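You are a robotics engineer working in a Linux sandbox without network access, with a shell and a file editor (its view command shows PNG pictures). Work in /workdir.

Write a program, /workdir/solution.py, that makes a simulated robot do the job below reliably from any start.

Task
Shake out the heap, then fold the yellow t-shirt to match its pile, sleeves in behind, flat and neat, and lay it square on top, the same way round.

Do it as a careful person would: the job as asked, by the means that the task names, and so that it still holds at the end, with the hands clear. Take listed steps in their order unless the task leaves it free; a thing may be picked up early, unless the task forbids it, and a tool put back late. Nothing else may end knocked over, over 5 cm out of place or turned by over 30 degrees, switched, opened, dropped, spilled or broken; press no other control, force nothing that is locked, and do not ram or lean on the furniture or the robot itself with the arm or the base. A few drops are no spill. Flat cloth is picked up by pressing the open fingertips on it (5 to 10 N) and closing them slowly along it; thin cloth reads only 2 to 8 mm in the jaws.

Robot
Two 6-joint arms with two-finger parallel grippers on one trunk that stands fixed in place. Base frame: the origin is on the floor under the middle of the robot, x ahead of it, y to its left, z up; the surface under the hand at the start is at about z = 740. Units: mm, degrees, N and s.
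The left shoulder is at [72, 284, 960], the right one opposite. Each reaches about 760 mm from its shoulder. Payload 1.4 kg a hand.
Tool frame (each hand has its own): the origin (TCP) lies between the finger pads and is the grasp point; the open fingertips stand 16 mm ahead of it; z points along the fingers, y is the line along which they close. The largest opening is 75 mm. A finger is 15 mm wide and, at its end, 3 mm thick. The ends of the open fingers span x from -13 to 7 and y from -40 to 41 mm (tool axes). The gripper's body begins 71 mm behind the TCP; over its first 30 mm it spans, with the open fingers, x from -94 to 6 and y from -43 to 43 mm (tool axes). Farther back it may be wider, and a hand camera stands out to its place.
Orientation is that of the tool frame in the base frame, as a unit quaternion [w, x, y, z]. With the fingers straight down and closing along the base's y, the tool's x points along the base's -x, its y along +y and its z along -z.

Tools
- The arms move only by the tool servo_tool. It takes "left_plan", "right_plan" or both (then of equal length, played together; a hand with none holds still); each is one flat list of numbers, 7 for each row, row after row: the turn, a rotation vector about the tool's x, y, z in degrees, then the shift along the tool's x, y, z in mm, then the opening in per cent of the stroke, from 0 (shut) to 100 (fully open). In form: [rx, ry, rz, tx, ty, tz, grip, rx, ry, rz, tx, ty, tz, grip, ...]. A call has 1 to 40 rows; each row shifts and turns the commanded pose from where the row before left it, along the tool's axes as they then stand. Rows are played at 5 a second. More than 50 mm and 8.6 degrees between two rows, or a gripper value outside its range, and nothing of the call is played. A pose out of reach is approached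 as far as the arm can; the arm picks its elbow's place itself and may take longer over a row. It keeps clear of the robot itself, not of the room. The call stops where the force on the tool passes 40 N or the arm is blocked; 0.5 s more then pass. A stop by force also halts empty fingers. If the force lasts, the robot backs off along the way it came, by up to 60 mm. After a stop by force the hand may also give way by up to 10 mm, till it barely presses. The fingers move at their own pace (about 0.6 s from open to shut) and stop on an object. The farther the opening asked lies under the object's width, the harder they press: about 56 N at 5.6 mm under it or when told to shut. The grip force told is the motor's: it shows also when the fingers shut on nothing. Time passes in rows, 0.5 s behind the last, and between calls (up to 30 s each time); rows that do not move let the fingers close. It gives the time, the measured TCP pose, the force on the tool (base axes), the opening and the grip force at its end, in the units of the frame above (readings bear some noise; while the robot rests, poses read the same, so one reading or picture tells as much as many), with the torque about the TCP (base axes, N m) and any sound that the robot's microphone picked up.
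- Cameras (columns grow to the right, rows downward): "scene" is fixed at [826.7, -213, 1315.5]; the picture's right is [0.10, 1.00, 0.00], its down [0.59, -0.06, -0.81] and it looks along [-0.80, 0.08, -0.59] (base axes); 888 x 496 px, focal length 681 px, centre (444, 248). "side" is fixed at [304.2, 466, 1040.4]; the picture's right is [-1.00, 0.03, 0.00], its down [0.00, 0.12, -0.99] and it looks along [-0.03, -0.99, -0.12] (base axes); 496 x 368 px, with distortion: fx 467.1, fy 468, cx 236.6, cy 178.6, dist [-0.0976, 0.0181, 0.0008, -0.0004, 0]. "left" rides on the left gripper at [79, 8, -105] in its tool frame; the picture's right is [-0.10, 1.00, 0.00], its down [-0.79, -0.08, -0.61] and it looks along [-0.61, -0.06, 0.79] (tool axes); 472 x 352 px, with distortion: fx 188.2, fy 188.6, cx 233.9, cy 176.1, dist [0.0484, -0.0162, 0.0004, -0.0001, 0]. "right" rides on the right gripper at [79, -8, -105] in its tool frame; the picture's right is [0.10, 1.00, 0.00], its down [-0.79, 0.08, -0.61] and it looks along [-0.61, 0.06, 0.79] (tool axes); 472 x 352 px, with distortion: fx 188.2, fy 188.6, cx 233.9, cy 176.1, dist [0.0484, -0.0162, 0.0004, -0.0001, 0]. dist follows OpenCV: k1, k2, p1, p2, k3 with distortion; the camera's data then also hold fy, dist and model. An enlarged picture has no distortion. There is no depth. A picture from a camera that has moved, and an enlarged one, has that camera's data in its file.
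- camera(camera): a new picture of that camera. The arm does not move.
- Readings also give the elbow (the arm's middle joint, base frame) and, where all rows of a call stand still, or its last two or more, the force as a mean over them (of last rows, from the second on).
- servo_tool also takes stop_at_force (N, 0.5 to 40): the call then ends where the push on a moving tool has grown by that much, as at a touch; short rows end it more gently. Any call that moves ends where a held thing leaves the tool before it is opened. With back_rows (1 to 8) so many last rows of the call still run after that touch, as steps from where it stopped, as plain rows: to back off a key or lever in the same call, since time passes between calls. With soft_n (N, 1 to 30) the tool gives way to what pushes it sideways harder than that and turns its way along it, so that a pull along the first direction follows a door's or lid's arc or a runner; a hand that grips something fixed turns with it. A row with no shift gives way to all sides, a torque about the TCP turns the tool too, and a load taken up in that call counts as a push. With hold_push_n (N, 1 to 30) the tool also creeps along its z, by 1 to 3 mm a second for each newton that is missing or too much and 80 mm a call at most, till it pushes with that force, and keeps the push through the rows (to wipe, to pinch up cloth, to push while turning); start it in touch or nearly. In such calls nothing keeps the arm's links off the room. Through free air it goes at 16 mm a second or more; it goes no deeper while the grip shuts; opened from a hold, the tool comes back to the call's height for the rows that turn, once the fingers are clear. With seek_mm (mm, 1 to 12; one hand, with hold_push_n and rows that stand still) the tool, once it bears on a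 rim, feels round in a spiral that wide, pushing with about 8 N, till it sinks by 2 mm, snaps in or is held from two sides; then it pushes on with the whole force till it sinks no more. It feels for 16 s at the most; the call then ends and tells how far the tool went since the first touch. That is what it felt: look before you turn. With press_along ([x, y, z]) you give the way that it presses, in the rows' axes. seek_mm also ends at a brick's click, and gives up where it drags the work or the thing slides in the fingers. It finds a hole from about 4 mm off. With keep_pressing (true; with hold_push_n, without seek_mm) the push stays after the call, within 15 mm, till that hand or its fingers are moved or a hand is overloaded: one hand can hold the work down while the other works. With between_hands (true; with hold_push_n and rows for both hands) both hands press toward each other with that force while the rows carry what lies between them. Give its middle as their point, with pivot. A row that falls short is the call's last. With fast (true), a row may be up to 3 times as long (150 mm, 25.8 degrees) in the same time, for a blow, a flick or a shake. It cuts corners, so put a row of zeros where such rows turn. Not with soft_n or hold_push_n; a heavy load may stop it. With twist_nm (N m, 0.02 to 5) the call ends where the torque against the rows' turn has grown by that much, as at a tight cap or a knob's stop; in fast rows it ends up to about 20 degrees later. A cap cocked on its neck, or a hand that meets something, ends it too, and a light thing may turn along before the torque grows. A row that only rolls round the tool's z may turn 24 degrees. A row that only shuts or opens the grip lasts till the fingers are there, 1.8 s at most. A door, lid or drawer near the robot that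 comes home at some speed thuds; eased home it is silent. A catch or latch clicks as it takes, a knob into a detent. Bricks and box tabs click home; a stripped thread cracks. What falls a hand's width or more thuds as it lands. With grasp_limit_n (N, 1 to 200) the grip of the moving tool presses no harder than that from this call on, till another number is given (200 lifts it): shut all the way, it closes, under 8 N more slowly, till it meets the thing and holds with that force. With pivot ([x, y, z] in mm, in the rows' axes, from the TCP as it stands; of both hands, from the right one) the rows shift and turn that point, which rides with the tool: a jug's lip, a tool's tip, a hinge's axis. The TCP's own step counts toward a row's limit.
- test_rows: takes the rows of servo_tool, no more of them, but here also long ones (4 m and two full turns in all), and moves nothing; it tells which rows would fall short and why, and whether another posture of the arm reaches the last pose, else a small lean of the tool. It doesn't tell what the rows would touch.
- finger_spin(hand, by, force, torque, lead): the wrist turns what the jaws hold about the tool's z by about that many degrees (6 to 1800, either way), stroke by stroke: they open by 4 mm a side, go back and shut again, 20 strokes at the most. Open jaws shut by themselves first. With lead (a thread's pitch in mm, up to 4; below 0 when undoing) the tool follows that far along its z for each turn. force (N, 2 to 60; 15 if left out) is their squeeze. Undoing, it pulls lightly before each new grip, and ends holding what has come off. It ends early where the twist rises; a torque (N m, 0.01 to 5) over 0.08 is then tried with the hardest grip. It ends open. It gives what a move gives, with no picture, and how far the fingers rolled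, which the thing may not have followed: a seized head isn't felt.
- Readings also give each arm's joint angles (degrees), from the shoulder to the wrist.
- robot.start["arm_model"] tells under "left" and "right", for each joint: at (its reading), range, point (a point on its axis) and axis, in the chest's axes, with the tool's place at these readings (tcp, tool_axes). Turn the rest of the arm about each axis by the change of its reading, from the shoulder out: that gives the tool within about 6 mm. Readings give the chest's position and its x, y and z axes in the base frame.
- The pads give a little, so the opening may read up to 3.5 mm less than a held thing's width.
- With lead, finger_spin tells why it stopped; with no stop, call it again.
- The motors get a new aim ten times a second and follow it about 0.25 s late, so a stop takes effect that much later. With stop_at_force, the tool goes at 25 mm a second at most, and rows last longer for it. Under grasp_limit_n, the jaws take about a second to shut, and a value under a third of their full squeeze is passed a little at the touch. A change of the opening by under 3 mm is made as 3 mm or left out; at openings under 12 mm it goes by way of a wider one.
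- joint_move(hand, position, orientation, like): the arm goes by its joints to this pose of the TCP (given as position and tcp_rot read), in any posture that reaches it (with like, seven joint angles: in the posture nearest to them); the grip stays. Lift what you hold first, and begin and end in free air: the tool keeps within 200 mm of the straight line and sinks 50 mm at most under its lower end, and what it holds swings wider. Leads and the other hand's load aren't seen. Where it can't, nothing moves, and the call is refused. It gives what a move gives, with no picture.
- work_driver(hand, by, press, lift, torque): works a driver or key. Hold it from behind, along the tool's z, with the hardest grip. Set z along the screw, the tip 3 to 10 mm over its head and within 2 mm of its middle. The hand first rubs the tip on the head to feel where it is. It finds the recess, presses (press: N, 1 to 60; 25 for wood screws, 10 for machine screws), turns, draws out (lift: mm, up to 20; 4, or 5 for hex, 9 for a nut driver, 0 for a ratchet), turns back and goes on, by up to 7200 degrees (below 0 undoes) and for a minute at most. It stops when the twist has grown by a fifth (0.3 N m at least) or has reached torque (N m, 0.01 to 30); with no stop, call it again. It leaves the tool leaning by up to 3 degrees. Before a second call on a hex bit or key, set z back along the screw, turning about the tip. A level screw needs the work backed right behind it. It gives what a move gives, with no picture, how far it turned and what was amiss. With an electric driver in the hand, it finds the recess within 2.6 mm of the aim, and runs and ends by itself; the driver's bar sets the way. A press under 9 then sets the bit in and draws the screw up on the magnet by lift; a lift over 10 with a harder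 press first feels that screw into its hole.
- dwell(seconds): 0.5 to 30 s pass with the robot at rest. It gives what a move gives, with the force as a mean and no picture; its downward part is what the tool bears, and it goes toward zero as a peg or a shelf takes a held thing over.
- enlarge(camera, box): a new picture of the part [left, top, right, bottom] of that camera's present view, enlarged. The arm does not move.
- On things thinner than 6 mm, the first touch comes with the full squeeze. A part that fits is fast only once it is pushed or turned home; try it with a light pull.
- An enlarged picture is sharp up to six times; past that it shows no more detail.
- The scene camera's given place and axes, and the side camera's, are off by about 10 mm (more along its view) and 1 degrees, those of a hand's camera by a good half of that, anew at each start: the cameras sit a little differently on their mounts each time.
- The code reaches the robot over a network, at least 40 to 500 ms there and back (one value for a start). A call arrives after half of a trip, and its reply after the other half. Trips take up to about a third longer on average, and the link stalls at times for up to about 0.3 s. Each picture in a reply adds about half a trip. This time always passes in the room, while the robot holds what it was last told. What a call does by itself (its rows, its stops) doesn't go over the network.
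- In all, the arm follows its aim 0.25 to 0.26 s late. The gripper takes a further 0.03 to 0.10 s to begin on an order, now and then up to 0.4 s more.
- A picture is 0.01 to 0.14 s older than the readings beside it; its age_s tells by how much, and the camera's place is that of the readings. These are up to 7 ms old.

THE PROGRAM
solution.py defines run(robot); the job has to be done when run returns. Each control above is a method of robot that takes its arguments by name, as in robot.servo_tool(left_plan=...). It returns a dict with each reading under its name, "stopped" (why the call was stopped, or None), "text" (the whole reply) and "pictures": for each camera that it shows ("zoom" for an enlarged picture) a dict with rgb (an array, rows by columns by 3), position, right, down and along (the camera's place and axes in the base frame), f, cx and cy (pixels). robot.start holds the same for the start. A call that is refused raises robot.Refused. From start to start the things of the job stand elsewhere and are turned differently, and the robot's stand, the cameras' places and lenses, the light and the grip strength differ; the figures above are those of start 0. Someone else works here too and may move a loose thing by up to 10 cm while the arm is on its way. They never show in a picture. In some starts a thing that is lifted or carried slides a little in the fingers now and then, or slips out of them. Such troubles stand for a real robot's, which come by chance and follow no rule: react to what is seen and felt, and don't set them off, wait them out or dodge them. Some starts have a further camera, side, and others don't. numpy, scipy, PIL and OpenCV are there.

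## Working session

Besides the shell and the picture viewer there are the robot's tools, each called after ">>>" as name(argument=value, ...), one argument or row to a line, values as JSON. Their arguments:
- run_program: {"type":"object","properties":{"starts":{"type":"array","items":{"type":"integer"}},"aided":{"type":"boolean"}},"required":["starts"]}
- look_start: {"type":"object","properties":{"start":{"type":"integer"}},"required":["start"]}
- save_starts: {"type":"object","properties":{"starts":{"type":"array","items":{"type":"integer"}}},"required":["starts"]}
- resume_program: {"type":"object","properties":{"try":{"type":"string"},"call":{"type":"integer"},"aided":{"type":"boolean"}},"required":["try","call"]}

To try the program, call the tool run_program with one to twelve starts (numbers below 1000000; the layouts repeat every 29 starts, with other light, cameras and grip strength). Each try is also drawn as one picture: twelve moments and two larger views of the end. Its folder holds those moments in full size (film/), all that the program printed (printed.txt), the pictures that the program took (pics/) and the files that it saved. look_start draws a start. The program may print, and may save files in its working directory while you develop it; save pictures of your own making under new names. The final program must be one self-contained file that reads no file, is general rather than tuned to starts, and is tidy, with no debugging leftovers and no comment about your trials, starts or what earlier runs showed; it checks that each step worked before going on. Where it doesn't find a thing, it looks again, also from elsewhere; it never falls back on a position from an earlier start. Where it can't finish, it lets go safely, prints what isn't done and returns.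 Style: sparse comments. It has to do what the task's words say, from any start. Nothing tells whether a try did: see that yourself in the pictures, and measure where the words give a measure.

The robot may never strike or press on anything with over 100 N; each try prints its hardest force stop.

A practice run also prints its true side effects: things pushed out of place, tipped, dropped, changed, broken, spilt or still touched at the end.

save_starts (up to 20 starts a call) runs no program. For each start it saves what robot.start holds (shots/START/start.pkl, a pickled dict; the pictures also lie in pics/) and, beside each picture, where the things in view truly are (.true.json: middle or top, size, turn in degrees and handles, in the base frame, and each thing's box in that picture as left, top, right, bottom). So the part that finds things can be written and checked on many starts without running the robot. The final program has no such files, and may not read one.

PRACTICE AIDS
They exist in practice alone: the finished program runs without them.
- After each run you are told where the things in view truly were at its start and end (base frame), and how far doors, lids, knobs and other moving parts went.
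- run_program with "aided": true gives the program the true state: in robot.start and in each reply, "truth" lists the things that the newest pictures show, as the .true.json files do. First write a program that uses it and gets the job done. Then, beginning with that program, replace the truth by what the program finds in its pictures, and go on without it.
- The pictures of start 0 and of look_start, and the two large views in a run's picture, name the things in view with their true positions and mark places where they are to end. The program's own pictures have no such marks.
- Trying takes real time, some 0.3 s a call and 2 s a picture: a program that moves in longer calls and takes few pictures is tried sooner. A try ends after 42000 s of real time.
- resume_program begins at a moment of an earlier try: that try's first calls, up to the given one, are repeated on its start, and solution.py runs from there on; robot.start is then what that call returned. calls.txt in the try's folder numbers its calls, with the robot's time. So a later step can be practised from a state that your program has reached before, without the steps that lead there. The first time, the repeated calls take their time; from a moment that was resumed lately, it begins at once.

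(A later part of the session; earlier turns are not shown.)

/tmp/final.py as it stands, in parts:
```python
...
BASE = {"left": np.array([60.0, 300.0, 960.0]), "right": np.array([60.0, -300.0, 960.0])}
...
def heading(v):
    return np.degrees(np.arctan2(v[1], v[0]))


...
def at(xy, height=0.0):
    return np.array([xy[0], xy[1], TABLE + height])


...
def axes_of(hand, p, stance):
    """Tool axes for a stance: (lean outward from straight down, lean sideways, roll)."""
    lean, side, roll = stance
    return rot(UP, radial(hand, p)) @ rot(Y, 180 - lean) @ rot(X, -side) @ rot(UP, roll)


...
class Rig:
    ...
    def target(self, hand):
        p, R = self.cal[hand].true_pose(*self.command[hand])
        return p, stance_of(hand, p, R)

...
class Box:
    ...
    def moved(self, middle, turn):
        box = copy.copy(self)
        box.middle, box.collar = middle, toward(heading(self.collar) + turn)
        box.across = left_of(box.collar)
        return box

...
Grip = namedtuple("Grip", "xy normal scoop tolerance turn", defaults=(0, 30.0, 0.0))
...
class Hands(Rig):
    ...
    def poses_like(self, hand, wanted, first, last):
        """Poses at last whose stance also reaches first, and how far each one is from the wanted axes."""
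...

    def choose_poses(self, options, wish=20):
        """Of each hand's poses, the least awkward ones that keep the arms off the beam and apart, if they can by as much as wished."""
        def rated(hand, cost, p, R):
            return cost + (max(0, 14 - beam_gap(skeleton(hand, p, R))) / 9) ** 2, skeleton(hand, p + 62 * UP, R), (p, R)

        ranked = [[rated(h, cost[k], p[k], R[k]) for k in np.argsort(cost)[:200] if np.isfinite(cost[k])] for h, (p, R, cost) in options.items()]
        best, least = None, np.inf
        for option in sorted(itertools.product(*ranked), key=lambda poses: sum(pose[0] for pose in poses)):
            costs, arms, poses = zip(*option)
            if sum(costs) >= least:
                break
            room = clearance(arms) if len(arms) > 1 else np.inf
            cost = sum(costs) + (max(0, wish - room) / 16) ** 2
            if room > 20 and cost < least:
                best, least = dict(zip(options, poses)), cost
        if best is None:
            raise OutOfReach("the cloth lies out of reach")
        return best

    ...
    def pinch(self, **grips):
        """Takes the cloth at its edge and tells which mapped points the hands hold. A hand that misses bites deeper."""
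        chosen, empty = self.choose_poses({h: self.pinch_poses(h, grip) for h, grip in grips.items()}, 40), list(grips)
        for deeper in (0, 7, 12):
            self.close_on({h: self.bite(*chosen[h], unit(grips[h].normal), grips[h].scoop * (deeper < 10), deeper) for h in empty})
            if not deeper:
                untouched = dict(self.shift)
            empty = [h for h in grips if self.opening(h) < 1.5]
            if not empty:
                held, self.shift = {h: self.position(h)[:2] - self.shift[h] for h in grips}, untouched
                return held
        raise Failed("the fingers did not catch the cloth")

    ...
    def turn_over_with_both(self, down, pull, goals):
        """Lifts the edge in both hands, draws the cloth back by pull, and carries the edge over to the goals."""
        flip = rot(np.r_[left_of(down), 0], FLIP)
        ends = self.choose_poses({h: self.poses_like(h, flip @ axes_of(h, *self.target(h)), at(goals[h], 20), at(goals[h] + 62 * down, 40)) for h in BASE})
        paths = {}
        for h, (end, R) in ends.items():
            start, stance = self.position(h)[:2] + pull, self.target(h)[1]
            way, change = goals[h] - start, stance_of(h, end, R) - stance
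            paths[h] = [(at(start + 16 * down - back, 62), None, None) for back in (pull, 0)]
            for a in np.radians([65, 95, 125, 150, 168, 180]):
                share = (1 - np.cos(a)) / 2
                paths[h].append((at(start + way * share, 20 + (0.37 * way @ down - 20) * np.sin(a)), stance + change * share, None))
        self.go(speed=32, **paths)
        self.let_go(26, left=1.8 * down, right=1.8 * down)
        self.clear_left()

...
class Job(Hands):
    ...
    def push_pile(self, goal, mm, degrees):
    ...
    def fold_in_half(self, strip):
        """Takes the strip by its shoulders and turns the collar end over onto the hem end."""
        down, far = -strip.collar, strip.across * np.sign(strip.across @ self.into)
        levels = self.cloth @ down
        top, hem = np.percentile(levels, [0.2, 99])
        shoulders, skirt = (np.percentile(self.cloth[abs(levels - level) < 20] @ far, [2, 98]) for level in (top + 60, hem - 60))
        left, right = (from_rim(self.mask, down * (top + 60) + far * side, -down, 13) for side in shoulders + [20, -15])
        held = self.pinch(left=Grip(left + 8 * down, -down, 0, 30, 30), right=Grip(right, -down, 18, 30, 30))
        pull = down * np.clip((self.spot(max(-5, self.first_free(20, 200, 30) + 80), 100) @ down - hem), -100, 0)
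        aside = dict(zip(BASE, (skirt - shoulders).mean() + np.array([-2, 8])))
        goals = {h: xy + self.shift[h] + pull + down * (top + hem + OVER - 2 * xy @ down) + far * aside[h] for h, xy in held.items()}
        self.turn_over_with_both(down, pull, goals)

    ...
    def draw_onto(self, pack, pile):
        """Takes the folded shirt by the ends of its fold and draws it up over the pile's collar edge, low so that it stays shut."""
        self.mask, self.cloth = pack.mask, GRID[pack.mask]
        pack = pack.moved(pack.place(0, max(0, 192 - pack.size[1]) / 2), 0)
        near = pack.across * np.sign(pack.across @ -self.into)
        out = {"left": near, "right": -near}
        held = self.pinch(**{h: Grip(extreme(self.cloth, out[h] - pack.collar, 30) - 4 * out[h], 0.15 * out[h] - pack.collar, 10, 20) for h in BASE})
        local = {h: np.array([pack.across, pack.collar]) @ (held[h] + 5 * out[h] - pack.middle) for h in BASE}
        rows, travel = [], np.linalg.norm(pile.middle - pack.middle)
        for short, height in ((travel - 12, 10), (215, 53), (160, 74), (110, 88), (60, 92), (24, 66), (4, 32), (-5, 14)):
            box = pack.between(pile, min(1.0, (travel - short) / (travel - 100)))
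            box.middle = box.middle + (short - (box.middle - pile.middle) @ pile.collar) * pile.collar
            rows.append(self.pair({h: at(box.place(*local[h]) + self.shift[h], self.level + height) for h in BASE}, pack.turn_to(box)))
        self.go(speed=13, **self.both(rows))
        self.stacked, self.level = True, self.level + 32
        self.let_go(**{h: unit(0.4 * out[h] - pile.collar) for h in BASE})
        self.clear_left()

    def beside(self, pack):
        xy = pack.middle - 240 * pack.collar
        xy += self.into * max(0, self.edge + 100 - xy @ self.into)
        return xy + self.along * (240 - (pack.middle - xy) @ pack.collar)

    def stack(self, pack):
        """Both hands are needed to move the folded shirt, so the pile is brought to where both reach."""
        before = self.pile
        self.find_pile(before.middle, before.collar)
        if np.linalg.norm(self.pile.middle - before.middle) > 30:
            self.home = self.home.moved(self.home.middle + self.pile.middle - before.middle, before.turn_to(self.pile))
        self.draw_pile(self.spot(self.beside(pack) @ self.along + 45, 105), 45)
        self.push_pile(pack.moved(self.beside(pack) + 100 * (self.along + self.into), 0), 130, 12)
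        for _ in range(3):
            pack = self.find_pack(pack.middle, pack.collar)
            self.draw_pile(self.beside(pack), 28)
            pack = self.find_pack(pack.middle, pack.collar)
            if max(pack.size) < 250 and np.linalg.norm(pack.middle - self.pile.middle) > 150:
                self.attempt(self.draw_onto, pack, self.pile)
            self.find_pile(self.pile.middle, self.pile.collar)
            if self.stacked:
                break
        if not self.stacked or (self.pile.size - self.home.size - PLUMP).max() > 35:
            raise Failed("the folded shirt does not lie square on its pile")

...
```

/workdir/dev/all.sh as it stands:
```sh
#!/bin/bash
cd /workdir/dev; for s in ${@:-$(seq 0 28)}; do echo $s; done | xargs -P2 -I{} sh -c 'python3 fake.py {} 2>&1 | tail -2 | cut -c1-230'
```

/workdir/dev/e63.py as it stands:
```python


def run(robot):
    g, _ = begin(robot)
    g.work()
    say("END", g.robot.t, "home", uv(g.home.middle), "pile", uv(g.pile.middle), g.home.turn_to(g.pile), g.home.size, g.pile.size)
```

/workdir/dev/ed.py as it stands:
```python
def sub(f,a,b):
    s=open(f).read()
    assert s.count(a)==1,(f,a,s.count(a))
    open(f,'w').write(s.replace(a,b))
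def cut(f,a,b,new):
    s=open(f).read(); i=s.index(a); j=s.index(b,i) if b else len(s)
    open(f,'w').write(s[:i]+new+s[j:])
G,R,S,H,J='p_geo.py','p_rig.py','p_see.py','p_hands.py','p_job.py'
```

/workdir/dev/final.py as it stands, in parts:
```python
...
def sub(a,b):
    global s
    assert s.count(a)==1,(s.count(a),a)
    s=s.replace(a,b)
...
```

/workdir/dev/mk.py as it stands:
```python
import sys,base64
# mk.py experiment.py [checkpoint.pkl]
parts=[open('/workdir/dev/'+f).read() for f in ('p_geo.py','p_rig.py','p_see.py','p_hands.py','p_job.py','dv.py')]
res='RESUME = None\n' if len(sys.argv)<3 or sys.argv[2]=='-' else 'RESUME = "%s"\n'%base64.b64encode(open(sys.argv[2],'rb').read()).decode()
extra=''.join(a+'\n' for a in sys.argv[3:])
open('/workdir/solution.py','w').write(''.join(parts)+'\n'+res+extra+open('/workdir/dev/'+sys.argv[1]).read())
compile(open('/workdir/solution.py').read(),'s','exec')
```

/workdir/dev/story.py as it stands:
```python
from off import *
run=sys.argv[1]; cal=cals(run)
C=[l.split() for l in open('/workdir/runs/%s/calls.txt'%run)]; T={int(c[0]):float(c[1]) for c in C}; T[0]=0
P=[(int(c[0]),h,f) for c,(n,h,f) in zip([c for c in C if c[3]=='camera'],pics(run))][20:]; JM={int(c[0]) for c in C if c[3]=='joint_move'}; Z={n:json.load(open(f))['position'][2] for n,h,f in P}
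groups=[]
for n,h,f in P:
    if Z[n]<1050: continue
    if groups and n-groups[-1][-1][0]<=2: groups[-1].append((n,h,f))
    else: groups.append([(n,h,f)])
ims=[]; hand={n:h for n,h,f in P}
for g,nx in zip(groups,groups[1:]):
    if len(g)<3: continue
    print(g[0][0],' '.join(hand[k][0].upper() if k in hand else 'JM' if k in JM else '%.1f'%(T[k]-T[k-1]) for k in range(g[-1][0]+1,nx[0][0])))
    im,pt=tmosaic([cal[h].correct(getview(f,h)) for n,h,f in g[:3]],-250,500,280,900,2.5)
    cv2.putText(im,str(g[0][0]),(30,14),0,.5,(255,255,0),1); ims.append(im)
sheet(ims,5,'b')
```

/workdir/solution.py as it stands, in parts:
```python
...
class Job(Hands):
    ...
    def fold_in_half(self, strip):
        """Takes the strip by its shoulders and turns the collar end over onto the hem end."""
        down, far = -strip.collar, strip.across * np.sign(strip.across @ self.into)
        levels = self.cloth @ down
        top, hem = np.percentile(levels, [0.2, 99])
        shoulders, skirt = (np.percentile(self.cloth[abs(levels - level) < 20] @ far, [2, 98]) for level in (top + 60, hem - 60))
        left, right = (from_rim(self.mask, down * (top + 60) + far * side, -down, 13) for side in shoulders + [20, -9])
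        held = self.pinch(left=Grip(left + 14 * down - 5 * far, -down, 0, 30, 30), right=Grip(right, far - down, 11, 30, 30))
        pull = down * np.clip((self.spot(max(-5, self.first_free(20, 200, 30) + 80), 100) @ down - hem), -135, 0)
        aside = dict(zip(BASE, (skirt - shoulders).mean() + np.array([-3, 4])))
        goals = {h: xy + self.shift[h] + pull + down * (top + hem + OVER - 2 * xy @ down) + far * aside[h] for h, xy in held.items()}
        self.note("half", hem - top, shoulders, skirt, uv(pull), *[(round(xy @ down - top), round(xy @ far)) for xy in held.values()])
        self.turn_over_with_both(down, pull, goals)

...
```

```bash
cd /workdir/dev; for r in 090_start123 090_start138 094_start142 094_start144 099_start158; do echo $r; python3 story.py $r | grep -B1 -A1 JM | cut -c1-200; grep -n joint_move ../runs/$r/calls.txt; tail -1 ../runs/$r/calls.txt; done
```

```text
090_start123
113 3.9 L R 2.0 1.5 0.8 2.5 1.1 0.9 1.0 1.7 0.1 2.4 4.3 1.9 2.2 1.3 1.8
136 3.6 L R 1.7 1.4 0.8 2.7 0.8 0.9 0.9 0.9 1.0 1.6 0.1 1.7 3.8 1.5 JM 0.8 2.4 1.0 2.0
163 3.8 L R 1.7 1.5 0.8 2.7 0.8 1.0 0.9 1.6 0.1 2.3 4.2 1.7 2.4 1.1 1.8
158:158 201.2 s joint_move
656 862.4 s camera
090_start138
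189 2.5 R 1.8 1.6 0.9 3.1 1.7 1.1 2.0
203 4.4 L R 2.1 1.5 1.0 0.9 JM 1.6 1.4 2.0 2.6 1.3 1.3
222 4.3 L R 1.8 1.6 0.9 4.8 1.7 2.3 1.0 2.4
215:215 305.0 s joint_move
317:317 475.5 s joint_move
346 532.3 s camera
094_start142
134 3.6 L R 1.7 1.5 0.9 2.4 0.9 1.0 0.8 0.9 1.6 0.2 1.7 3.9 1.6 2.4 1.0 2.1
158 3.7 L R 1.7 1.5 1.1 JM JM 1.5 1.3 2.0 2.1 1.1 1.3
177 3.7 L R 1.8 1.5 0.8 2.7 0.9 0.9 0.9 1.8 0.2 2.5 4.8 1.6 2.3 1.1 1.8
169:169 225.3 s joint_move
170:170 226.2 s joint_move
403 557.5 s camera
094_start144
226 3.9 L R 2.1 1.4 1.0 3.0 0.8 1.0 1.0 0.8 1.7 0.1 2.1 3.9 1.6 2.3 1.1 2.4
250 4.3 L R 1.7 1.1 1.4 1.1 JM JM 1.5 1.2 1.8 2.1 1.0 1.3
270 4.0 L R 1.8 1.0 1.4 1.1 6.1 0.8 1.7 0.2 4.5 6.6 1.7 2.2 1.1 2.6
262:262 337.8 s joint_move
263:263 338.6 s joint_move
582 788.5 s servo_tool
099_start158
45 3.9 L R 2.1 1.8 1.1 3.1 1.6 1.2 1.1 1.8 1.3 2.1 0.5 0.4 1.9 3.9 1.9 JM 1.2 2.7 1.5 2.6
77 4.3 L R 2.3 1.8 1.5 1.9 R 2.2 1.8 1.1 3.1 1.2 1.1 1.4 2.0 0.5 2.7 4.5 2.0 2.7 1.3 2.2
72:72 116.8 s joint_move
297 501.1 s camera
```

```bash
cd /workdir/dev; python3 - <<'EOF'
from ed import *
sub(H,'def choose_poses(self, options, wish=20):','def choose_poses(self, options, apart, off_beam):')
sub(H,'max(0, 14 - beam_gap','max(0, off_beam - beam_gap')
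sub(H,'max(0, wish - room)','max(0, apart - room)')
sub(H,'in grips.items()}, 40), list','in grips.items()}, 40, 14), list')
sub(H,'''        ends = self.choose_poses({h: self.poses_like(h, flip @ axes_of(h, *self.target(h)), at(goals[h], 20), at(goals[h] + 62 * down, 40)) for h in BASE})
        paths = {}
        for h, (end, R) in ends.items():''','''        ends = {h: self.poses_like(h, flip @ axes_of(h, *self.target(h)), at(goals[h], 20), at(goals[h] + 62 * down, 40)) for h in BASE}
        paths = {}
        for h, (end, R) in self.choose_poses(ends, 20, 30).items():''')
sub(J,'shoulders + [20, -9]','shoulders + [17, -9]'); sub(J,'Grip(left + 8 * down,','Grip(left + 11 * down,')
sub(J,'''        near = pack.across * np.sign(pack.across @ -self.into)
''','''        stretch = pile.middle @ self.into - 500
        pile = pile.moved(pile.middle - (2.5 + 0.04 * stretch) * self.into - 0.08 * stretch * pile.collar, 0)
        near = pack.across * np.sign(pack.across @ -self.into)
''')
sub(J,'xy += self.into * max(0, self.edge + 100 - xy @ self.into)','xy += self.into * min(max(0, self.edge + 100 - xy @ self.into), 770 - np.linalg.norm(xy - BASE["left"][:2]))')
sub(J,'''        self.push_pile(pack.moved(self.beside(pack) + 100 * (self.along + self.into), 0), 130, 12)''','''        turn = heading(pack.middle - self.beside(pack)) - heading(pack.collar)
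        self.push_pile(pack.moved(self.beside(pack) + 100 * (self.along + self.into), turn), 130, 12)''')
EOF
grep -n choose_poses *.py | grep "^p_\|^fake"; python3 mk.py e63.py && time ./all.sh 0 5 19 28; python3 final.py; mkdir -p old/c22a; cp p_*.py ../solution.py old/c22a
```

```text
p_hands.py:43:    def choose_poses(self, options, apart, off_beam):
p_hands.py:118:        chosen, empty = self.choose_poses({h: self.pinch_poses(h, grip) for h, grip in grips.items()}, 40, 14), list(grips)
p_hands.py:224:        for h, (end, R) in self.choose_poses(ends, 20, 30).items():
start 5 ['END 320.0 home [456. 605.] pile [439. 600.] 1.7357063293456747 [177. 197.] [139. 169.]'] pushes 3 slides 2
start 0 ['END 360.9999999999999 home [474. 641.] pile [459. 635.] -2.8218841552734375 [181. 197.] [138. 170.]'] pushes 4 slides 1
start 28 ['END 318.9999999999998 home [488. 516.] pile [473. 511.] -0.4296112060546875 [176. 195.] [136. 170.]'] pushes 4 slides 1
start 19 ['END 370.59999999999974 home [378. 697.] pile [371. 697.] -3.012783050537138 [170. 203.] [142. 166.]'] pushes 4 slides 2
unused: []
attrs never read: set()
1613 lines, longest 165
real	0m23.257s
user	0m43.472s
sys	0m2.153s
```

>>> run_program(
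  starts=[167,168,169,170,171,172,173,174,175,176,193,208],
)

```text
start 167: the program ran to its end; ended at 487 s after 352 calls; force stops 0; side effects: none; picture: runs/116_start167/film.png
truly, at the start (base frame, mm): yellow t-shirt middle [401.0, -243.0, 773.0], its own corners (two of the hem, then the upper outer ends) [[326.0, -189.0, 750.0], [365.0, -263.0, 741.0], [410.0, -346.0, 745.0], [432.0, -153.0, 741.0]], the middle of its top edge [488.0, -274.0, 745.0], 21% lying open; steel pot middle [198.0, -467.0, 768.0], turned 135.0 degrees; door middle [475.0, 546.0, 999.0], turned to 0.0 degrees (shut 0.0, open 100.0); brass sieve middle [136.0, -508.0, 764.0], turned 135.0 degrees; splash ring middle [98.0, -567.0, 747.0], turned 135.0 degrees; wooden caddy middle [251.0, -675.0, 756.0], turned -135.0 degrees; door lever middle [679.0, 342.0, 1021.0], turned to -0.0 degrees (shut 0.0, open 40.0); washer lid middle [19.0, -589.0, 750.0], turned 135.0 degrees
truly, at the end (base frame, mm): yellow t-shirt middle [698.0, -42.0, 793.0], its own corners (two of the hem, then the upper outer ends) [[755.0, -26.0, 786.0], [747.0, -70.0, 789.0], [716.0, -9.0, 802.0], [694.0, -18.0, 786.0]], the middle of its top edge [794.0, -82.0, 783.0], 29% lying open; door middle [475.0, 546.0, 999.0], turned to 0.0 degrees (shut 0.0, open 100.0); folded yellow t-shirt middle [713.0, -28.0, 770.0], turned -96.0 degrees; folded yellow t-shirt middle [699.0, -33.0, 750.0], turned -97.0 degrees; door lever middle [679.0, 342.0, 1021.0], turned to -0.0 degrees (shut 0.0, open 40.0)
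truly, parts that move: door turns from 0 (shut) to 100 (open) degrees: 0 at the start, 0 to 0 on the way, 0 at the end; door lever turns from 0 (shut) to 40 (open) degrees: -0 at the start, -0 to -0 on the way, -0 at the end

start 168: the program ran to its end; ended at 511 s after 387 calls; force stops 0; side effects: none; picture: runs/116_start168/film.png
truly, at the start (base frame, mm): yellow t-shirt middle [401.0, -243.0, 773.0], its own corners (two of the hem, then the upper outer ends) [[326.0, -189.0, 750.0], [365.0, -263.0, 741.0], [410.0, -346.0, 745.0], [432.0, -153.0, 741.0]], the middle of its top edge [488.0, -274.0, 745.0], 21% lying open; steel pot middle [198.0, -467.0, 768.0], turned 135.0 degrees; brass sieve middle [136.0, -508.0, 764.0], turned 135.0 degrees; splash ring middle [98.0, -567.0, 747.0], turned 135.0 degrees; washer lid middle [19.0, -589.0, 750.0], turned 135.0 degrees; wooden caddy middle [251.0, -675.0, 756.0], turned -135.0 degrees
truly, at the end (base frame, mm): yellow t-shirt middle [753.0, -21.0, 795.0], its own corners (two of the hem, then the upper outer ends) [[792.0, -44.0, 788.0], [784.0, -74.0, 791.0], [777.0, -37.0, 808.0], [767.0, -17.0, 785.0]], the middle of its top edge [817.0, -99.0, 785.0], 28% lying open; door middle [475.0, 546.0, 999.0], turned to 0.0 degrees (shut 0.0, open 100.0); folded yellow t-shirt middle [756.0, -30.0, 770.0], turned -137.0 degrees; folded yellow t-shirt middle [752.0, -24.0, 750.0], turned -138.0 degrees; door lever middle [679.0, 342.0, 1021.0], turned to -0.0 degrees (shut 0.0, open 40.0)
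truly, parts that move: door turns from 0 (shut) to 100 (open) degrees: 0 at the start, 0 to 0 on the way, 0 at the end; door lever turns from 0 (shut) to 40 (open) degrees: -0 at the start, -0 to -0 on the way, -0 at the end

start 169: the program ran to its end; ended at 639 s after 466 calls; force stops 0; side effects: none; picture: runs/116_start169/film.png
truly, at the start (base frame, mm): yellow t-shirt middle [398.0, -245.0, 773.0], its own corners (two of the hem, then the upper outer ends) [[473.0, -299.0, 750.0], [434.0, -225.0, 741.0], [389.0, -142.0, 745.0], [367.0, -335.0, 741.0]], the middle of its top edge [311.0, -214.0, 745.0], 21% lying open; steel pot middle [198.0, -467.0, 768.0], turned 135.0 degrees; brass sieve middle [136.0, -508.0, 764.0], turned 135.0 degrees; splash ring middle [98.0, -567.0, 747.0], turned 135.0 degrees; wooden caddy middle [251.0, -675.0, 756.0], turned -135.0 degrees
truly, at the end (base frame, mm): yellow t-shirt middle [672.0, -58.0, 794.0], its own corners (two of the hem, then the upper outer ends) [[710.0, -110.0, 792.0], [686.0, -104.0, 794.0], [721.0, -51.0, 798.0], [649.0, -51.0, 786.0]], the middle of its top edge [723.0, -140.0, 785.0], 28% lying open; door middle [475.0, 546.0, 999.0], turned to 0.0 degrees (shut 0.0, open 100.0); folded yellow t-shirt middle [678.0, -78.0, 770.0], turned -147.0 degrees; folded yellow t-shirt middle [674.0, -70.0, 750.0], turned -149.0 degrees; door lever middle [679.0, 342.0, 1021.0], turned to -0.0 degrees (shut 0.0, open 40.0)
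truly, parts that move: door turns from 0 (shut) to 100 (open) degrees: 0 at the start, 0 to 0 on the way, 0 at the end; door lever turns from 0 (shut) to 40 (open) degrees: -0 at the start, -0 to -0 on the way, -0 at the end

start 170: the program ran to its end; ended at 488 s after 358 calls; force stops 0; side effects: none; picture: runs/116_start170/film.png
truly, at the start (base frame, mm): yellow t-shirt middle [401.0, -243.0, 773.0], its own corners (two of the hem, then the upper outer ends) [[326.0, -189.0, 750.0], [365.0, -263.0, 741.0], [410.0, -346.0, 745.0], [432.0, -153.0, 741.0]], the middle of its top edge [488.0, -274.0, 745.0], 21% lying open; steel pot middle [198.0, -467.0, 768.0], turned 135.0 degrees; door middle [475.0, 546.0, 999.0], turned to 0.0 degrees (shut 0.0, open 100.0); brass sieve middle [136.0, -508.0, 764.0], turned 135.0 degrees; door lever middle [679.0, 342.0, 1021.0], turned to -0.0 degrees (shut 0.0, open 40.0); wooden caddy middle [251.0, -675.0, 756.0], turned -135.0 degrees
truly, at the end (base frame, mm): yellow t-shirt middle [760.0, -85.0, 794.0], its own corners (two of the hem, then the upper outer ends) [[835.0, -78.0, 800.0], [794.0, -122.0, 786.0], [801.0, -53.0, 804.0], [737.0, -88.0, 785.0]], the middle of its top edge [855.0, -100.0, 788.0], 28% lying open; door middle [475.0, 546.0, 999.0], turned to 0.0 degrees (shut 0.0, open 100.0); folded yellow t-shirt middle [761.0, -85.0, 770.0], turned -93.0 degrees; folded yellow t-shirt middle [750.0, -92.0, 750.0], turned -93.0 degrees; door lever middle [679.0, 342.0, 1021.0], turned to -0.0 degrees (shut 0.0, open 40.0)
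truly, parts that move: door turns from 0 (shut) to 100 (open) degrees: 0 at the start, 0 to 0 on the way, 0 at the end; door lever turns from 0 (shut) to 40 (open) degrees: -0 at the start, -0 to -0 on the way, -0 at the end

start 171: the program ran to its end; ended at 419 s after 329 calls; force stops 0; side effects: none; picture: runs/116_start171/film.png
truly, at the start (base frame, mm): yellow t-shirt middle [436.0, -279.0, 773.0], its own corners (two of the hem, then the upper outer ends) [[361.0, -224.0, 750.0], [400.0, -298.0, 741.0], [445.0, -381.0, 745.0], [468.0, -188.0, 741.0]], the middle of its top edge [524.0, -309.0, 745.0], 21% lying open; steel pot middle [233.0, -502.0, 768.0], turned 135.0 degrees; brass sieve middle [171.0, -543.0, 764.0], turned 135.0 degrees; splash ring middle [133.0, -602.0, 747.0], turned 135.0 degrees; washer lid middle [54.0, -624.0, 750.0], turned 135.0 degrees; wooden caddy middle [286.0, -711.0, 756.0], turned -135.0 degrees
truly, at the end (base frame, mm): yellow t-shirt middle [787.0, -109.0, 794.0], its own corners (two of the hem, then the upper outer ends) [[862.0, -113.0, 790.0], [822.0, -167.0, 791.0], [817.0, -144.0, 798.0], [794.0, -133.0, 785.0]], the middle of its top edge [863.0, -168.0, 786.0], 29% lying open; door middle [511.0, 511.0, 999.0], turned to 0.0 degrees (shut 0.0, open 100.0); folded yellow t-shirt middle [790.0, -114.0, 770.0], turned -125.0 degrees; folded yellow t-shirt middle [787.0, -107.0, 750.0], turned -125.0 degrees; door lever middle [715.0, 306.0, 1021.0], turned to -0.0 degrees (shut 0.0, open 40.0)
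truly, parts that move: door turns from 0 (shut) to 100 (open) degrees: 0 at the start, 0 to 0 on the way, 0 at the end; door lever turns from 0 (shut) to 40 (open) degrees: -0 at the start, -0 to -0 on the way, -0 at the end

start 172: the program ran to its end; ended at 558 s after 343 calls; force stops 0; side effects: none; picture: runs/116_start172/film.png
truly, at the start (base frame, mm): yellow t-shirt middle [436.0, -279.0, 773.0], its own corners (two of the hem, then the upper outer ends) [[361.0, -224.0, 750.0], [400.0, -298.0, 741.0], [445.0, -381.0, 745.0], [468.0, -188.0, 741.0]], the middle of its top edge [524.0, -309.0, 745.0], 21% lying open; steel pot middle [233.0, -502.0, 768.0], turned 135.0 degrees; door middle [511.0, 511.0, 999.0], turned to 0.0 degrees (shut 0.0, open 100.0); brass sieve middle [171.0, -543.0, 764.0], turned 135.0 degrees; splash ring middle [133.0, -602.0, 747.0], turned 135.0 degrees; wooden caddy middle [286.0, -711.0, 756.0], turned -135.0 degrees; washer lid middle [54.0, -624.0, 750.0], turned 135.0 degrees; door lever middle [715.0, 306.0, 1021.0], turned to -0.0 degrees (shut 0.0, open 40.0)
truly, at the end (base frame, mm): yellow t-shirt middle [725.0, -69.0, 793.0], its own corners (two of the hem, then the upper outer ends) [[775.0, -75.0, 786.0], [759.0, -104.0, 795.0], [757.0, -63.0, 791.0], [713.0, -88.0, 785.0]], the middle of its top edge [803.0, -141.0, 782.0], 31% lying open; door middle [511.0, 511.0, 999.0], turned to 0.0 degrees (shut 0.0, open 100.0); folded yellow t-shirt middle [741.0, -78.0, 770.0], turned -128.0 degrees; folded yellow t-shirt middle [737.0, -71.0, 750.0], turned -127.0 degrees; door lever middle [715.0, 306.0, 1021.0], turned to -0.0 degrees (shut 0.0, open 40.0)
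truly, parts that move: door turns from 0 (shut) to 100 (open) degrees: 0 at the start, 0 to 0 on the way, 0 at the end; door lever turns from 0 (shut) to 40 (open) degrees: -0 at the start, -0 to -0 on the way, -0 at the end

start 173: the program ran to its end; ended at 1180 s after 856 calls; force stops 0; side effects: none; picture: runs/116_start173/film.png
truly, at the start (base frame, mm): yellow t-shirt middle [434.0, -209.0, 773.0], its own corners (two of the hem, then the upper outer ends) [[509.0, -264.0, 750.0], [469.0, -190.0, 741.0], [424.0, -107.0, 745.0], [402.0, -300.0, 741.0]], the middle of its top edge [346.0, -178.0, 745.0], 21% lying open; steel pot middle [233.0, -431.0, 768.0], turned 135.0 degrees; brass sieve middle [171.0, -472.0, 764.0], turned 135.0 degrees; splash ring middle [133.0, -532.0, 747.0], turned 135.0 degrees; washer lid middle [54.0, -554.0, 750.0], turned 135.0 degrees; wooden caddy middle [286.0, -640.0, 756.0], turned -135.0 degrees
truly, at the end (base frame, mm): yellow t-shirt middle [695.0, 4.0, 795.0], its own corners (two of the hem, then the upper outer ends) [[753.0, -3.0, 789.0], [713.0, -14.0, 786.0], [713.0, -28.0, 804.0], [665.0, -44.0, 795.0]], the middle of its top edge [748.0, -85.0, 779.0], 27% lying open; folded yellow t-shirt middle [687.0, 9.0, 770.0], turned -135.0 degrees; folded yellow t-shirt middle [684.0, 14.0, 750.0], turned -137.0 degrees; door middle [511.0, 581.0, 999.0], turned to 0.0 degrees (shut 0.0, open 100.0); door lever middle [715.0, 377.0, 1021.0], turned to -0.0 degrees (shut 0.0, open 40.0)
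truly, parts that move: door turns from 0 (shut) to 100 (open) degrees: 0 at the start, 0 to 0 on the way, 0 at the end; door lever turns from 0 (shut) to 40 (open) degrees: -0 at the start, -0 to -0 on the way, -0 at the end

start 174: the program ran to its end; ended at 583 s after 352 calls; force stops 0; side effects: none; picture: runs/116_start174/film.png
truly, at the start (base frame, mm): yellow t-shirt middle [401.0, -243.0, 773.0], its own corners (two of the hem, then the upper outer ends) [[326.0, -189.0, 750.0], [365.0, -263.0, 741.0], [410.0, -346.0, 745.0], [432.0, -153.0, 741.0]], the middle of its top edge [488.0, -274.0, 745.0], 21% lying open; steel pot middle [198.0, -467.0, 768.0], turned 135.0 degrees; brass sieve middle [136.0, -508.0, 764.0], turned 135.0 degrees; splash ring middle [98.0, -567.0, 747.0], turned 135.0 degrees; washer lid middle [19.0, -589.0, 750.0], turned 135.0 degrees; wooden caddy middle [251.0, -675.0, 756.0], turned -135.0 degrees
truly, at the end (base frame, mm): yellow t-shirt middle [788.0, -117.0, 795.0], its own corners (two of the hem, then the upper outer ends) [[831.0, -153.0, 786.0], [842.0, -183.0, 790.0], [796.0, -108.0, 786.0], [793.0, -91.0, 786.0]], the middle of its top edge [863.0, -179.0, 788.0], 28% lying open; door middle [475.0, 546.0, 999.0], turned to 0.0 degrees (shut 0.0, open 100.0); folded yellow t-shirt middle [792.0, -109.0, 770.0], turned -124.0 degrees; folded yellow t-shirt middle [790.0, -104.0, 750.0], turned -123.0 degrees; door lever middle [679.0, 342.0, 1021.0], turned to -0.0 degrees (shut 0.0, open 40.0)
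truly, parts that move: door turns from 0 (shut) to 100 (open) degrees: 0 at the start, 0 to 0 on the way, 0 at the end; door lever turns from 0 (shut) to 40 (open) degrees: -0 at the start, -0 to -0 on the way, -0 at the end

start 175: the program ran to its end; ended at 1849 s after 1168 calls; force stops 1, the hardest at 50 N; side effects: none; picture: runs/116_start175/film.png
truly, at the start (base frame, mm): yellow t-shirt middle [434.0, -209.0, 773.0], its own corners (two of the hem, then the upper outer ends) [[509.0, -264.0, 750.0], [469.0, -190.0, 741.0], [424.0, -107.0, 745.0], [402.0, -300.0, 741.0]], the middle of its top edge [346.0, -178.0, 745.0], 21% lying open; steel pot middle [233.0, -431.0, 768.0], turned 135.0 degrees; brass sieve middle [171.0, -472.0, 764.0], turned 135.0 degrees; splash ring middle [133.0, -532.0, 747.0], turned 135.0 degrees; wooden caddy middle [286.0, -640.0, 756.0], turned -135.0 degrees; washer lid middle [54.0, -554.0, 750.0], turned 135.0 degrees
truly, at the end (base frame, mm): yellow t-shirt middle [762.0, -87.0, 794.0], its own corners (two of the hem, then the upper outer ends) [[808.0, -106.0, 790.0], [793.0, -138.0, 795.0], [708.0, -143.0, 794.0], [760.0, -80.0, 785.0]], the middle of its top edge [826.0, -174.0, 779.0], 29% lying open; folded yellow t-shirt middle [769.0, -84.0, 770.0], turned -139.0 degrees; folded yellow t-shirt middle [766.0, -77.0, 750.0], turned -140.0 degrees; door middle [511.0, 581.0, 999.0], turned to 0.0 degrees (shut 0.0, open 100.0); door lever middle [715.0, 377.0, 1021.0], turned to -0.0 degrees (shut 0.0, open 40.0)
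truly, parts that move: door turns from 0 (shut) to 100 (open) degrees: 0 at the start, 0 to 0 on the way, 0 at the end; door lever turns from 0 (shut) to 40 (open) degrees: -0 at the start, -0 to -0 on the way, -0 at the end

start 176: the program ran to its end; ended at 388 s after 301 calls; force stops 0; side effects: none; picture: runs/116_start176/film.png
truly, at the start (base frame, mm): yellow t-shirt middle [398.0, -315.0, 773.0], its own corners (two of the hem, then the upper outer ends) [[473.0, -370.0, 750.0], [434.0, -296.0, 741.0], [389.0, -213.0, 745.0], [367.0, -406.0, 741.0]], the middle of its top edge [311.0, -285.0, 745.0], 21% lying open; steel pot middle [198.0, -537.0, 768.0], turned 135.0 degrees; brass sieve middle [136.0, -578.0, 764.0], turned 135.0 degrees; splash ring middle [98.0, -638.0, 747.0], turned 135.0 degrees; wooden caddy middle [251.0, -746.0, 756.0], turned -135.0 degrees; washer lid middle [19.0, -660.0, 750.0], turned 135.0 degrees
truly, at the end (base frame, mm): yellow t-shirt middle [719.0, -163.0, 795.0], its own corners (two of the hem, then the upper outer ends) [[786.0, -200.0, 793.0], [742.0, -216.0, 793.0], [749.0, -187.0, 792.0], [728.0, -109.0, 794.0]], the middle of its top edge [760.0, -247.0, 787.0], 27% lying open; door middle [475.0, 475.0, 999.0], turned to 0.0 degrees (shut 0.0, open 100.0); folded yellow t-shirt middle [718.0, -175.0, 770.0], turned -149.0 degrees; folded yellow t-shirt middle [713.0, -169.0, 750.0], turned -149.0 degrees; door lever middle [679.0, 271.0, 1021.0], turned to -0.0 degrees (shut 0.0, open 40.0)
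truly, parts that move: door turns from 0 (shut) to 100 (open) degrees: 0 at the start, 0 to 0 on the way, 0 at the end; door lever turns from 0 (shut) to 40 (open) degrees: -0 at the start, -0 to -0 on the way, -0 at the end

start 193: the program ran to its end; ended at 798 s after 470 calls; force stops 0; side effects: none; picture: runs/116_start193/film.png
truly, at the start (base frame, mm): yellow t-shirt middle [365.0, -349.0, 773.0], its own corners (two of the hem, then the upper outer ends) [[290.0, -295.0, 750.0], [330.0, -369.0, 741.0], [375.0, -452.0, 745.0], [397.0, -259.0, 741.0]], the middle of its top edge [453.0, -380.0, 745.0], 21% lying open; steel pot middle [163.0, -573.0, 768.0], turned 135.0 degrees; brass sieve middle [100.0, -614.0, 764.0], turned 135.0 degrees; door lever middle [644.0, 236.0, 1021.0], turned to -0.0 degrees (shut 0.0, open 40.0)
truly, at the end (base frame, mm): yellow t-shirt middle [764.0, -189.0, 794.0], its own corners (two of the hem, then the upper outer ends) [[829.0, -202.0, 786.0], [793.0, -230.0, 786.0], [790.0, -166.0, 797.0], [744.0, -221.0, 786.0]], the middle of its top edge [847.0, -250.0, 784.0], 26% lying open; door middle [440.0, 440.0, 999.0], turned to 0.0 degrees (shut 0.0, open 100.0); door lever middle [644.0, 236.0, 1021.0], turned to -0.0 degrees (shut 0.0, open 40.0); folded yellow t-shirt middle [766.0, -192.0, 770.0], turned -122.0 degrees; folded yellow t-shirt middle [764.0, -183.0, 750.0], turned -122.0 degrees
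truly, parts that move: door lever turns from 0 (shut) to 40 (open) degrees: -0 at the start, -0 to -0 on the way, -0 at the end; door turns from 0 (shut) to 100 (open) degrees: 0 at the start, 0 to 0 on the way, 0 at the end

start 208: the program ran to its end; ended at 383 s after 301 calls; force stops 0; side effects: none; picture: runs/116_start208/film.png
truly, at the start (base frame, mm): yellow t-shirt middle [434.0, -351.0, 773.0], its own corners (two of the hem, then the upper outer ends) [[509.0, -405.0, 750.0], [469.0, -331.0, 741.0], [424.0, -248.0, 745.0], [402.0, -441.0, 741.0]], the middle of its top edge [346.0, -320.0, 745.0], 21% lying open; steel pot middle [233.0, -573.0, 768.0], turned 135.0 degrees; brass sieve middle [171.0, -614.0, 764.0], turned 135.0 degrees
truly, at the end (base frame, mm): yellow t-shirt middle [755.0, -91.0, 795.0], its own corners (two of the hem, then the upper outer ends) [[832.0, -79.0, 788.0], [795.0, -127.0, 791.0], [778.0, -136.0, 794.0], [756.0, -102.0, 785.0]], the middle of its top edge [818.0, -168.0, 787.0], 28% lying open; door middle [511.0, 440.0, 999.0], turned to 0.0 degrees (shut 0.0, open 100.0); folded yellow t-shirt middle [758.0, -110.0, 770.0], turned -142.0 degrees; folded yellow t-shirt middle [756.0, -103.0, 750.0], turned -142.0 degrees; door lever middle [715.0, 236.0, 1021.0], turned to -0.0 degrees (shut 0.0, open 40.0)
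truly, parts that move: door turns from 0 (shut) to 100 (open) degrees: 0 at the start, 0 to 0 on the way, 0 at the end; door lever turns from 0 (shut) to 40 (open) degrees: -0 at the start, -0 to -0 on the way, -0 at the end
```

```bash
cd /workdir; for d in runs/116_*; do echo "== $d"; cat $d/printed.txt; wc -l $d/calls.txt; done; cat dev/t099.py; cat dev/edges.py
```

```text
== runs/116_start167
352 runs/116_start167/calls.txt
== runs/116_start168
387 runs/116_start168/calls.txt
== runs/116_start169
466 runs/116_start169/calls.txt
== runs/116_start170
358 runs/116_start170/calls.txt
== runs/116_start171
329 runs/116_start171/calls.txt
== runs/116_start172
343 runs/116_start172/calls.txt
== runs/116_start173
856 runs/116_start173/calls.txt
== runs/116_start174
352 runs/116_start174/calls.txt
== runs/116_start175
1168 runs/116_start175/calls.txt
== runs/116_start176
301 runs/116_start176/calls.txt
== runs/116_start193
470 runs/116_start193/calls.txt
== runs/116_start208
301 runs/116_start208/calls.txt
import numpy as np
np.set_printoptions(precision=0,suppress=True)
D={151:((771,-159),(835,-240),(775,-172),-143,(772,-166)),152:((774,-74),(799,-158),(767,-87),-159,(766,-76)),153:((752,0),(833,-55),(745,-20),-126,(744,-14)),154:((784,-112),(808,-212),(779,-121),-170,(770,-108)),
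156:((730,-21),(789,-84),(750,-26),-131,(748,-19)),157:((676,-27),(728,-96),(688,-36),-138,(684,-31)),158:((750,-113),(791,-201),(758,-125),-147,(756,-117)),159:((731,-56),(797,-111),(744,-61),-125,(743,-52)),
164:((765,-213),(823,-278),(757,-209),-124,(744,-222)),165:((667,-33),(736,-76),(675,-43),-129,(673,-35)),166:((681,-222),(743,-303),(683,-225),-142,(681,-217)),179:((757,-85),(792,-180),(749,-92),-143,(748,-85))}
for k,(m,n,p,y,lo) in D.items():
    t=np.radians(y+90); c=np.array([np.cos(t),np.sin(t)]); M=np.array([[-c[1],c[0]],c]); L=lambda q:M@(np.array(q)-p)
    print(k,'mid',L(m),'neck',L(n),'lower shirt',L(lo))
from off import *
ims=[]
for r in sorted(glob.glob('/workdir/runs/%s'%sys.argv[1]),key=lambda d:int(d.split('start')[1])):
    run=r.split('/')[-1]; PP=pairs(run); last=[n for n,h,f in pics(run) if h=='left'][-1]
    k=next((i for i,(n,V) in enumerate(PP) if n>last),len(PP)-1)
    p=measure(PP[k-2][1],aimpoint(PP[k-2][1]),40,toward(-135),NONE)
    m=nearest(pieces(TopView(PP[k][1],55).cloth,12000),p.middle)&grown(nearest(pieces(TopView(PP[k][1],40).cloth,12000),p.middle),3)
    q=(GRID[m]-p.middle)@np.array([p.across,p.collar]).T; lo,hi=np.percentile(q,[0.3,99.7],axis=0)
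    print(run,'edges out (near, far, fold, collar)',np.round([-lo[0]-90,hi[0]-90,-lo[1]-99.5,hi[1]-99.5]))
    im=cv2.imread(sorted(glob.glob(r+'/film/*'))[-1])[...,::-1]
    hsv=cv2.cvtColor(im,cv2.COLOR_RGB2HSV); y=((hsv[...,0]>17)&(hsv[...,0]<35)&(hsv[...,1]>70)&(hsv[...,2]>90)).astype(np.uint8)
    n,lab,st,c=cv2.connectedComponentsWithStats(y); c=c[1+st[1:,4].argmax()]
    im=cv2.resize(cv2.getRectSubPix(np.ascontiguousarray(im),(190,140),tuple(c)),None,fx=2,fy=2,interpolation=cv2.INTER_CUBIC)
    cv2.putText(im,run[9:],(3,14),0,.5,(255,0,0),1); ims.append(im)
sheet(ims,4,'a')
```

```bash
cd /workdir/dev; cat > t116.py <<'E'
import numpy as np
np.set_printoptions(precision=0,suppress=True)
D={167:((698,-42),(794,-82),(713,-28),-96,(699,-33)),168:((753,-21),(817,-99),(756,-30),-137,(752,-24)),169:((672,-58),(723,-140),(678,-78),-147,(674,-70)),170:((760,-85),(855,-100),(761,-85),-93,(750,-92)),171:((787,-109),(863,-168),(790,-114),-125,(787,-107)),172:((725,-69),(803,-141),(741,-78),-128,(737,-71)),173:((695,4),(748,-85),(687,9),-135,(684,14)),174:((788,-117),(863,-179),(792,-109),-124,(790,-104)),175:((762,-87),(826,-174),(769,-84),-139,(766,-77)),176:((719,-163),(760,-247),(718,-175),-149,(713,-169)),193:((764,-189),(847,-250),(766,-192),-122,(764,-183)),208:((755,-91),(818,-168),(758,-110),-142,(756,-103))}
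for k,(m,n,p,y,lo) in D.items():
    t=np.radians(y+90); c=np.array([np.cos(t),np.sin(t)]); M=np.array([[-c[1],c[0]],c]); L=lambda q:M@(np.array(q)-p)
    print(k,'mid',L(m),'neck',L(n),'lower shirt',L(lo))
E
python3 t116.py; python3 edges.py '116_*'
```

```text
167 mid [-15. -13.] neck [-45.  86.] lower shirt [ -6. -13.]
168 mid [ 4. -9.] neck [-2. 92.] lower shirt [ 1. -7.]
169 mid [  6. -20.] neck [ 4. 77.] lower shirt [ 1. -9.]
170 mid [-0. -1.] neck [-10.  95.] lower shirt [ -8. -11.]
171 mid [ 2. -5.] neck [-2. 91.] lower shirt [ 4. -6.]
172 mid [ -3. -18.] neck [-11.  88.] lower shirt [ 3. -7.]
173 mid [2. 9.] neck [-23. 110.] lower shirt [ 1. -6.]
174 mid [-9.  1.] neck [-18.  98.] lower shirt [ 3. -4.]
175 mid [-7. -2.] neck [-16. 105.] lower shirt [ 2. -7.]
176 mid [  7. -10.] neck [-1. 83.] lower shirt [-1. -8.]
193 mid [ 1. -3.] neck [-6. 99.] lower shirt [ 7. -6.]
208 mid [  9. -17.] neck [12. 83.] lower shirt [ 3. -7.]
116_start167 edges out (near, far, fold, collar) [10. -4. 14.  2.]
116_start168 edges out (near, far, fold, collar) [ 3.  5. -2. -0.]
116_start169 edges out (near, far, fold, collar) [4. 7. 4. 0.]
116_start170 edges out (near, far, fold, collar) [ 1. 10. -9.  9.]
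116_start171 edges out (near, far, fold, collar) [ 8. 11. -3.  0.]
116_start172 edges out (near, far, fold, collar) [10. 12. 12. -6.]
116_start173 edges out (near, far, fold, collar) [ -1.   3. -14.  21.]
116_start174 edges out (near, far, fold, collar) [10.  0. -7. 16.]
116_start175 edges out (near, far, fold, collar) [ 4. -4. -5. 11.]
116_start176 edges out (near, far, fold, collar) [-1. 18.  1. -5.]
116_start193 edges out (near, far, fold, collar) [ 1.  1. -7.  3.]
116_start208 edges out (near, far, fold, collar) [ 0. 10. 11. -0.]
```

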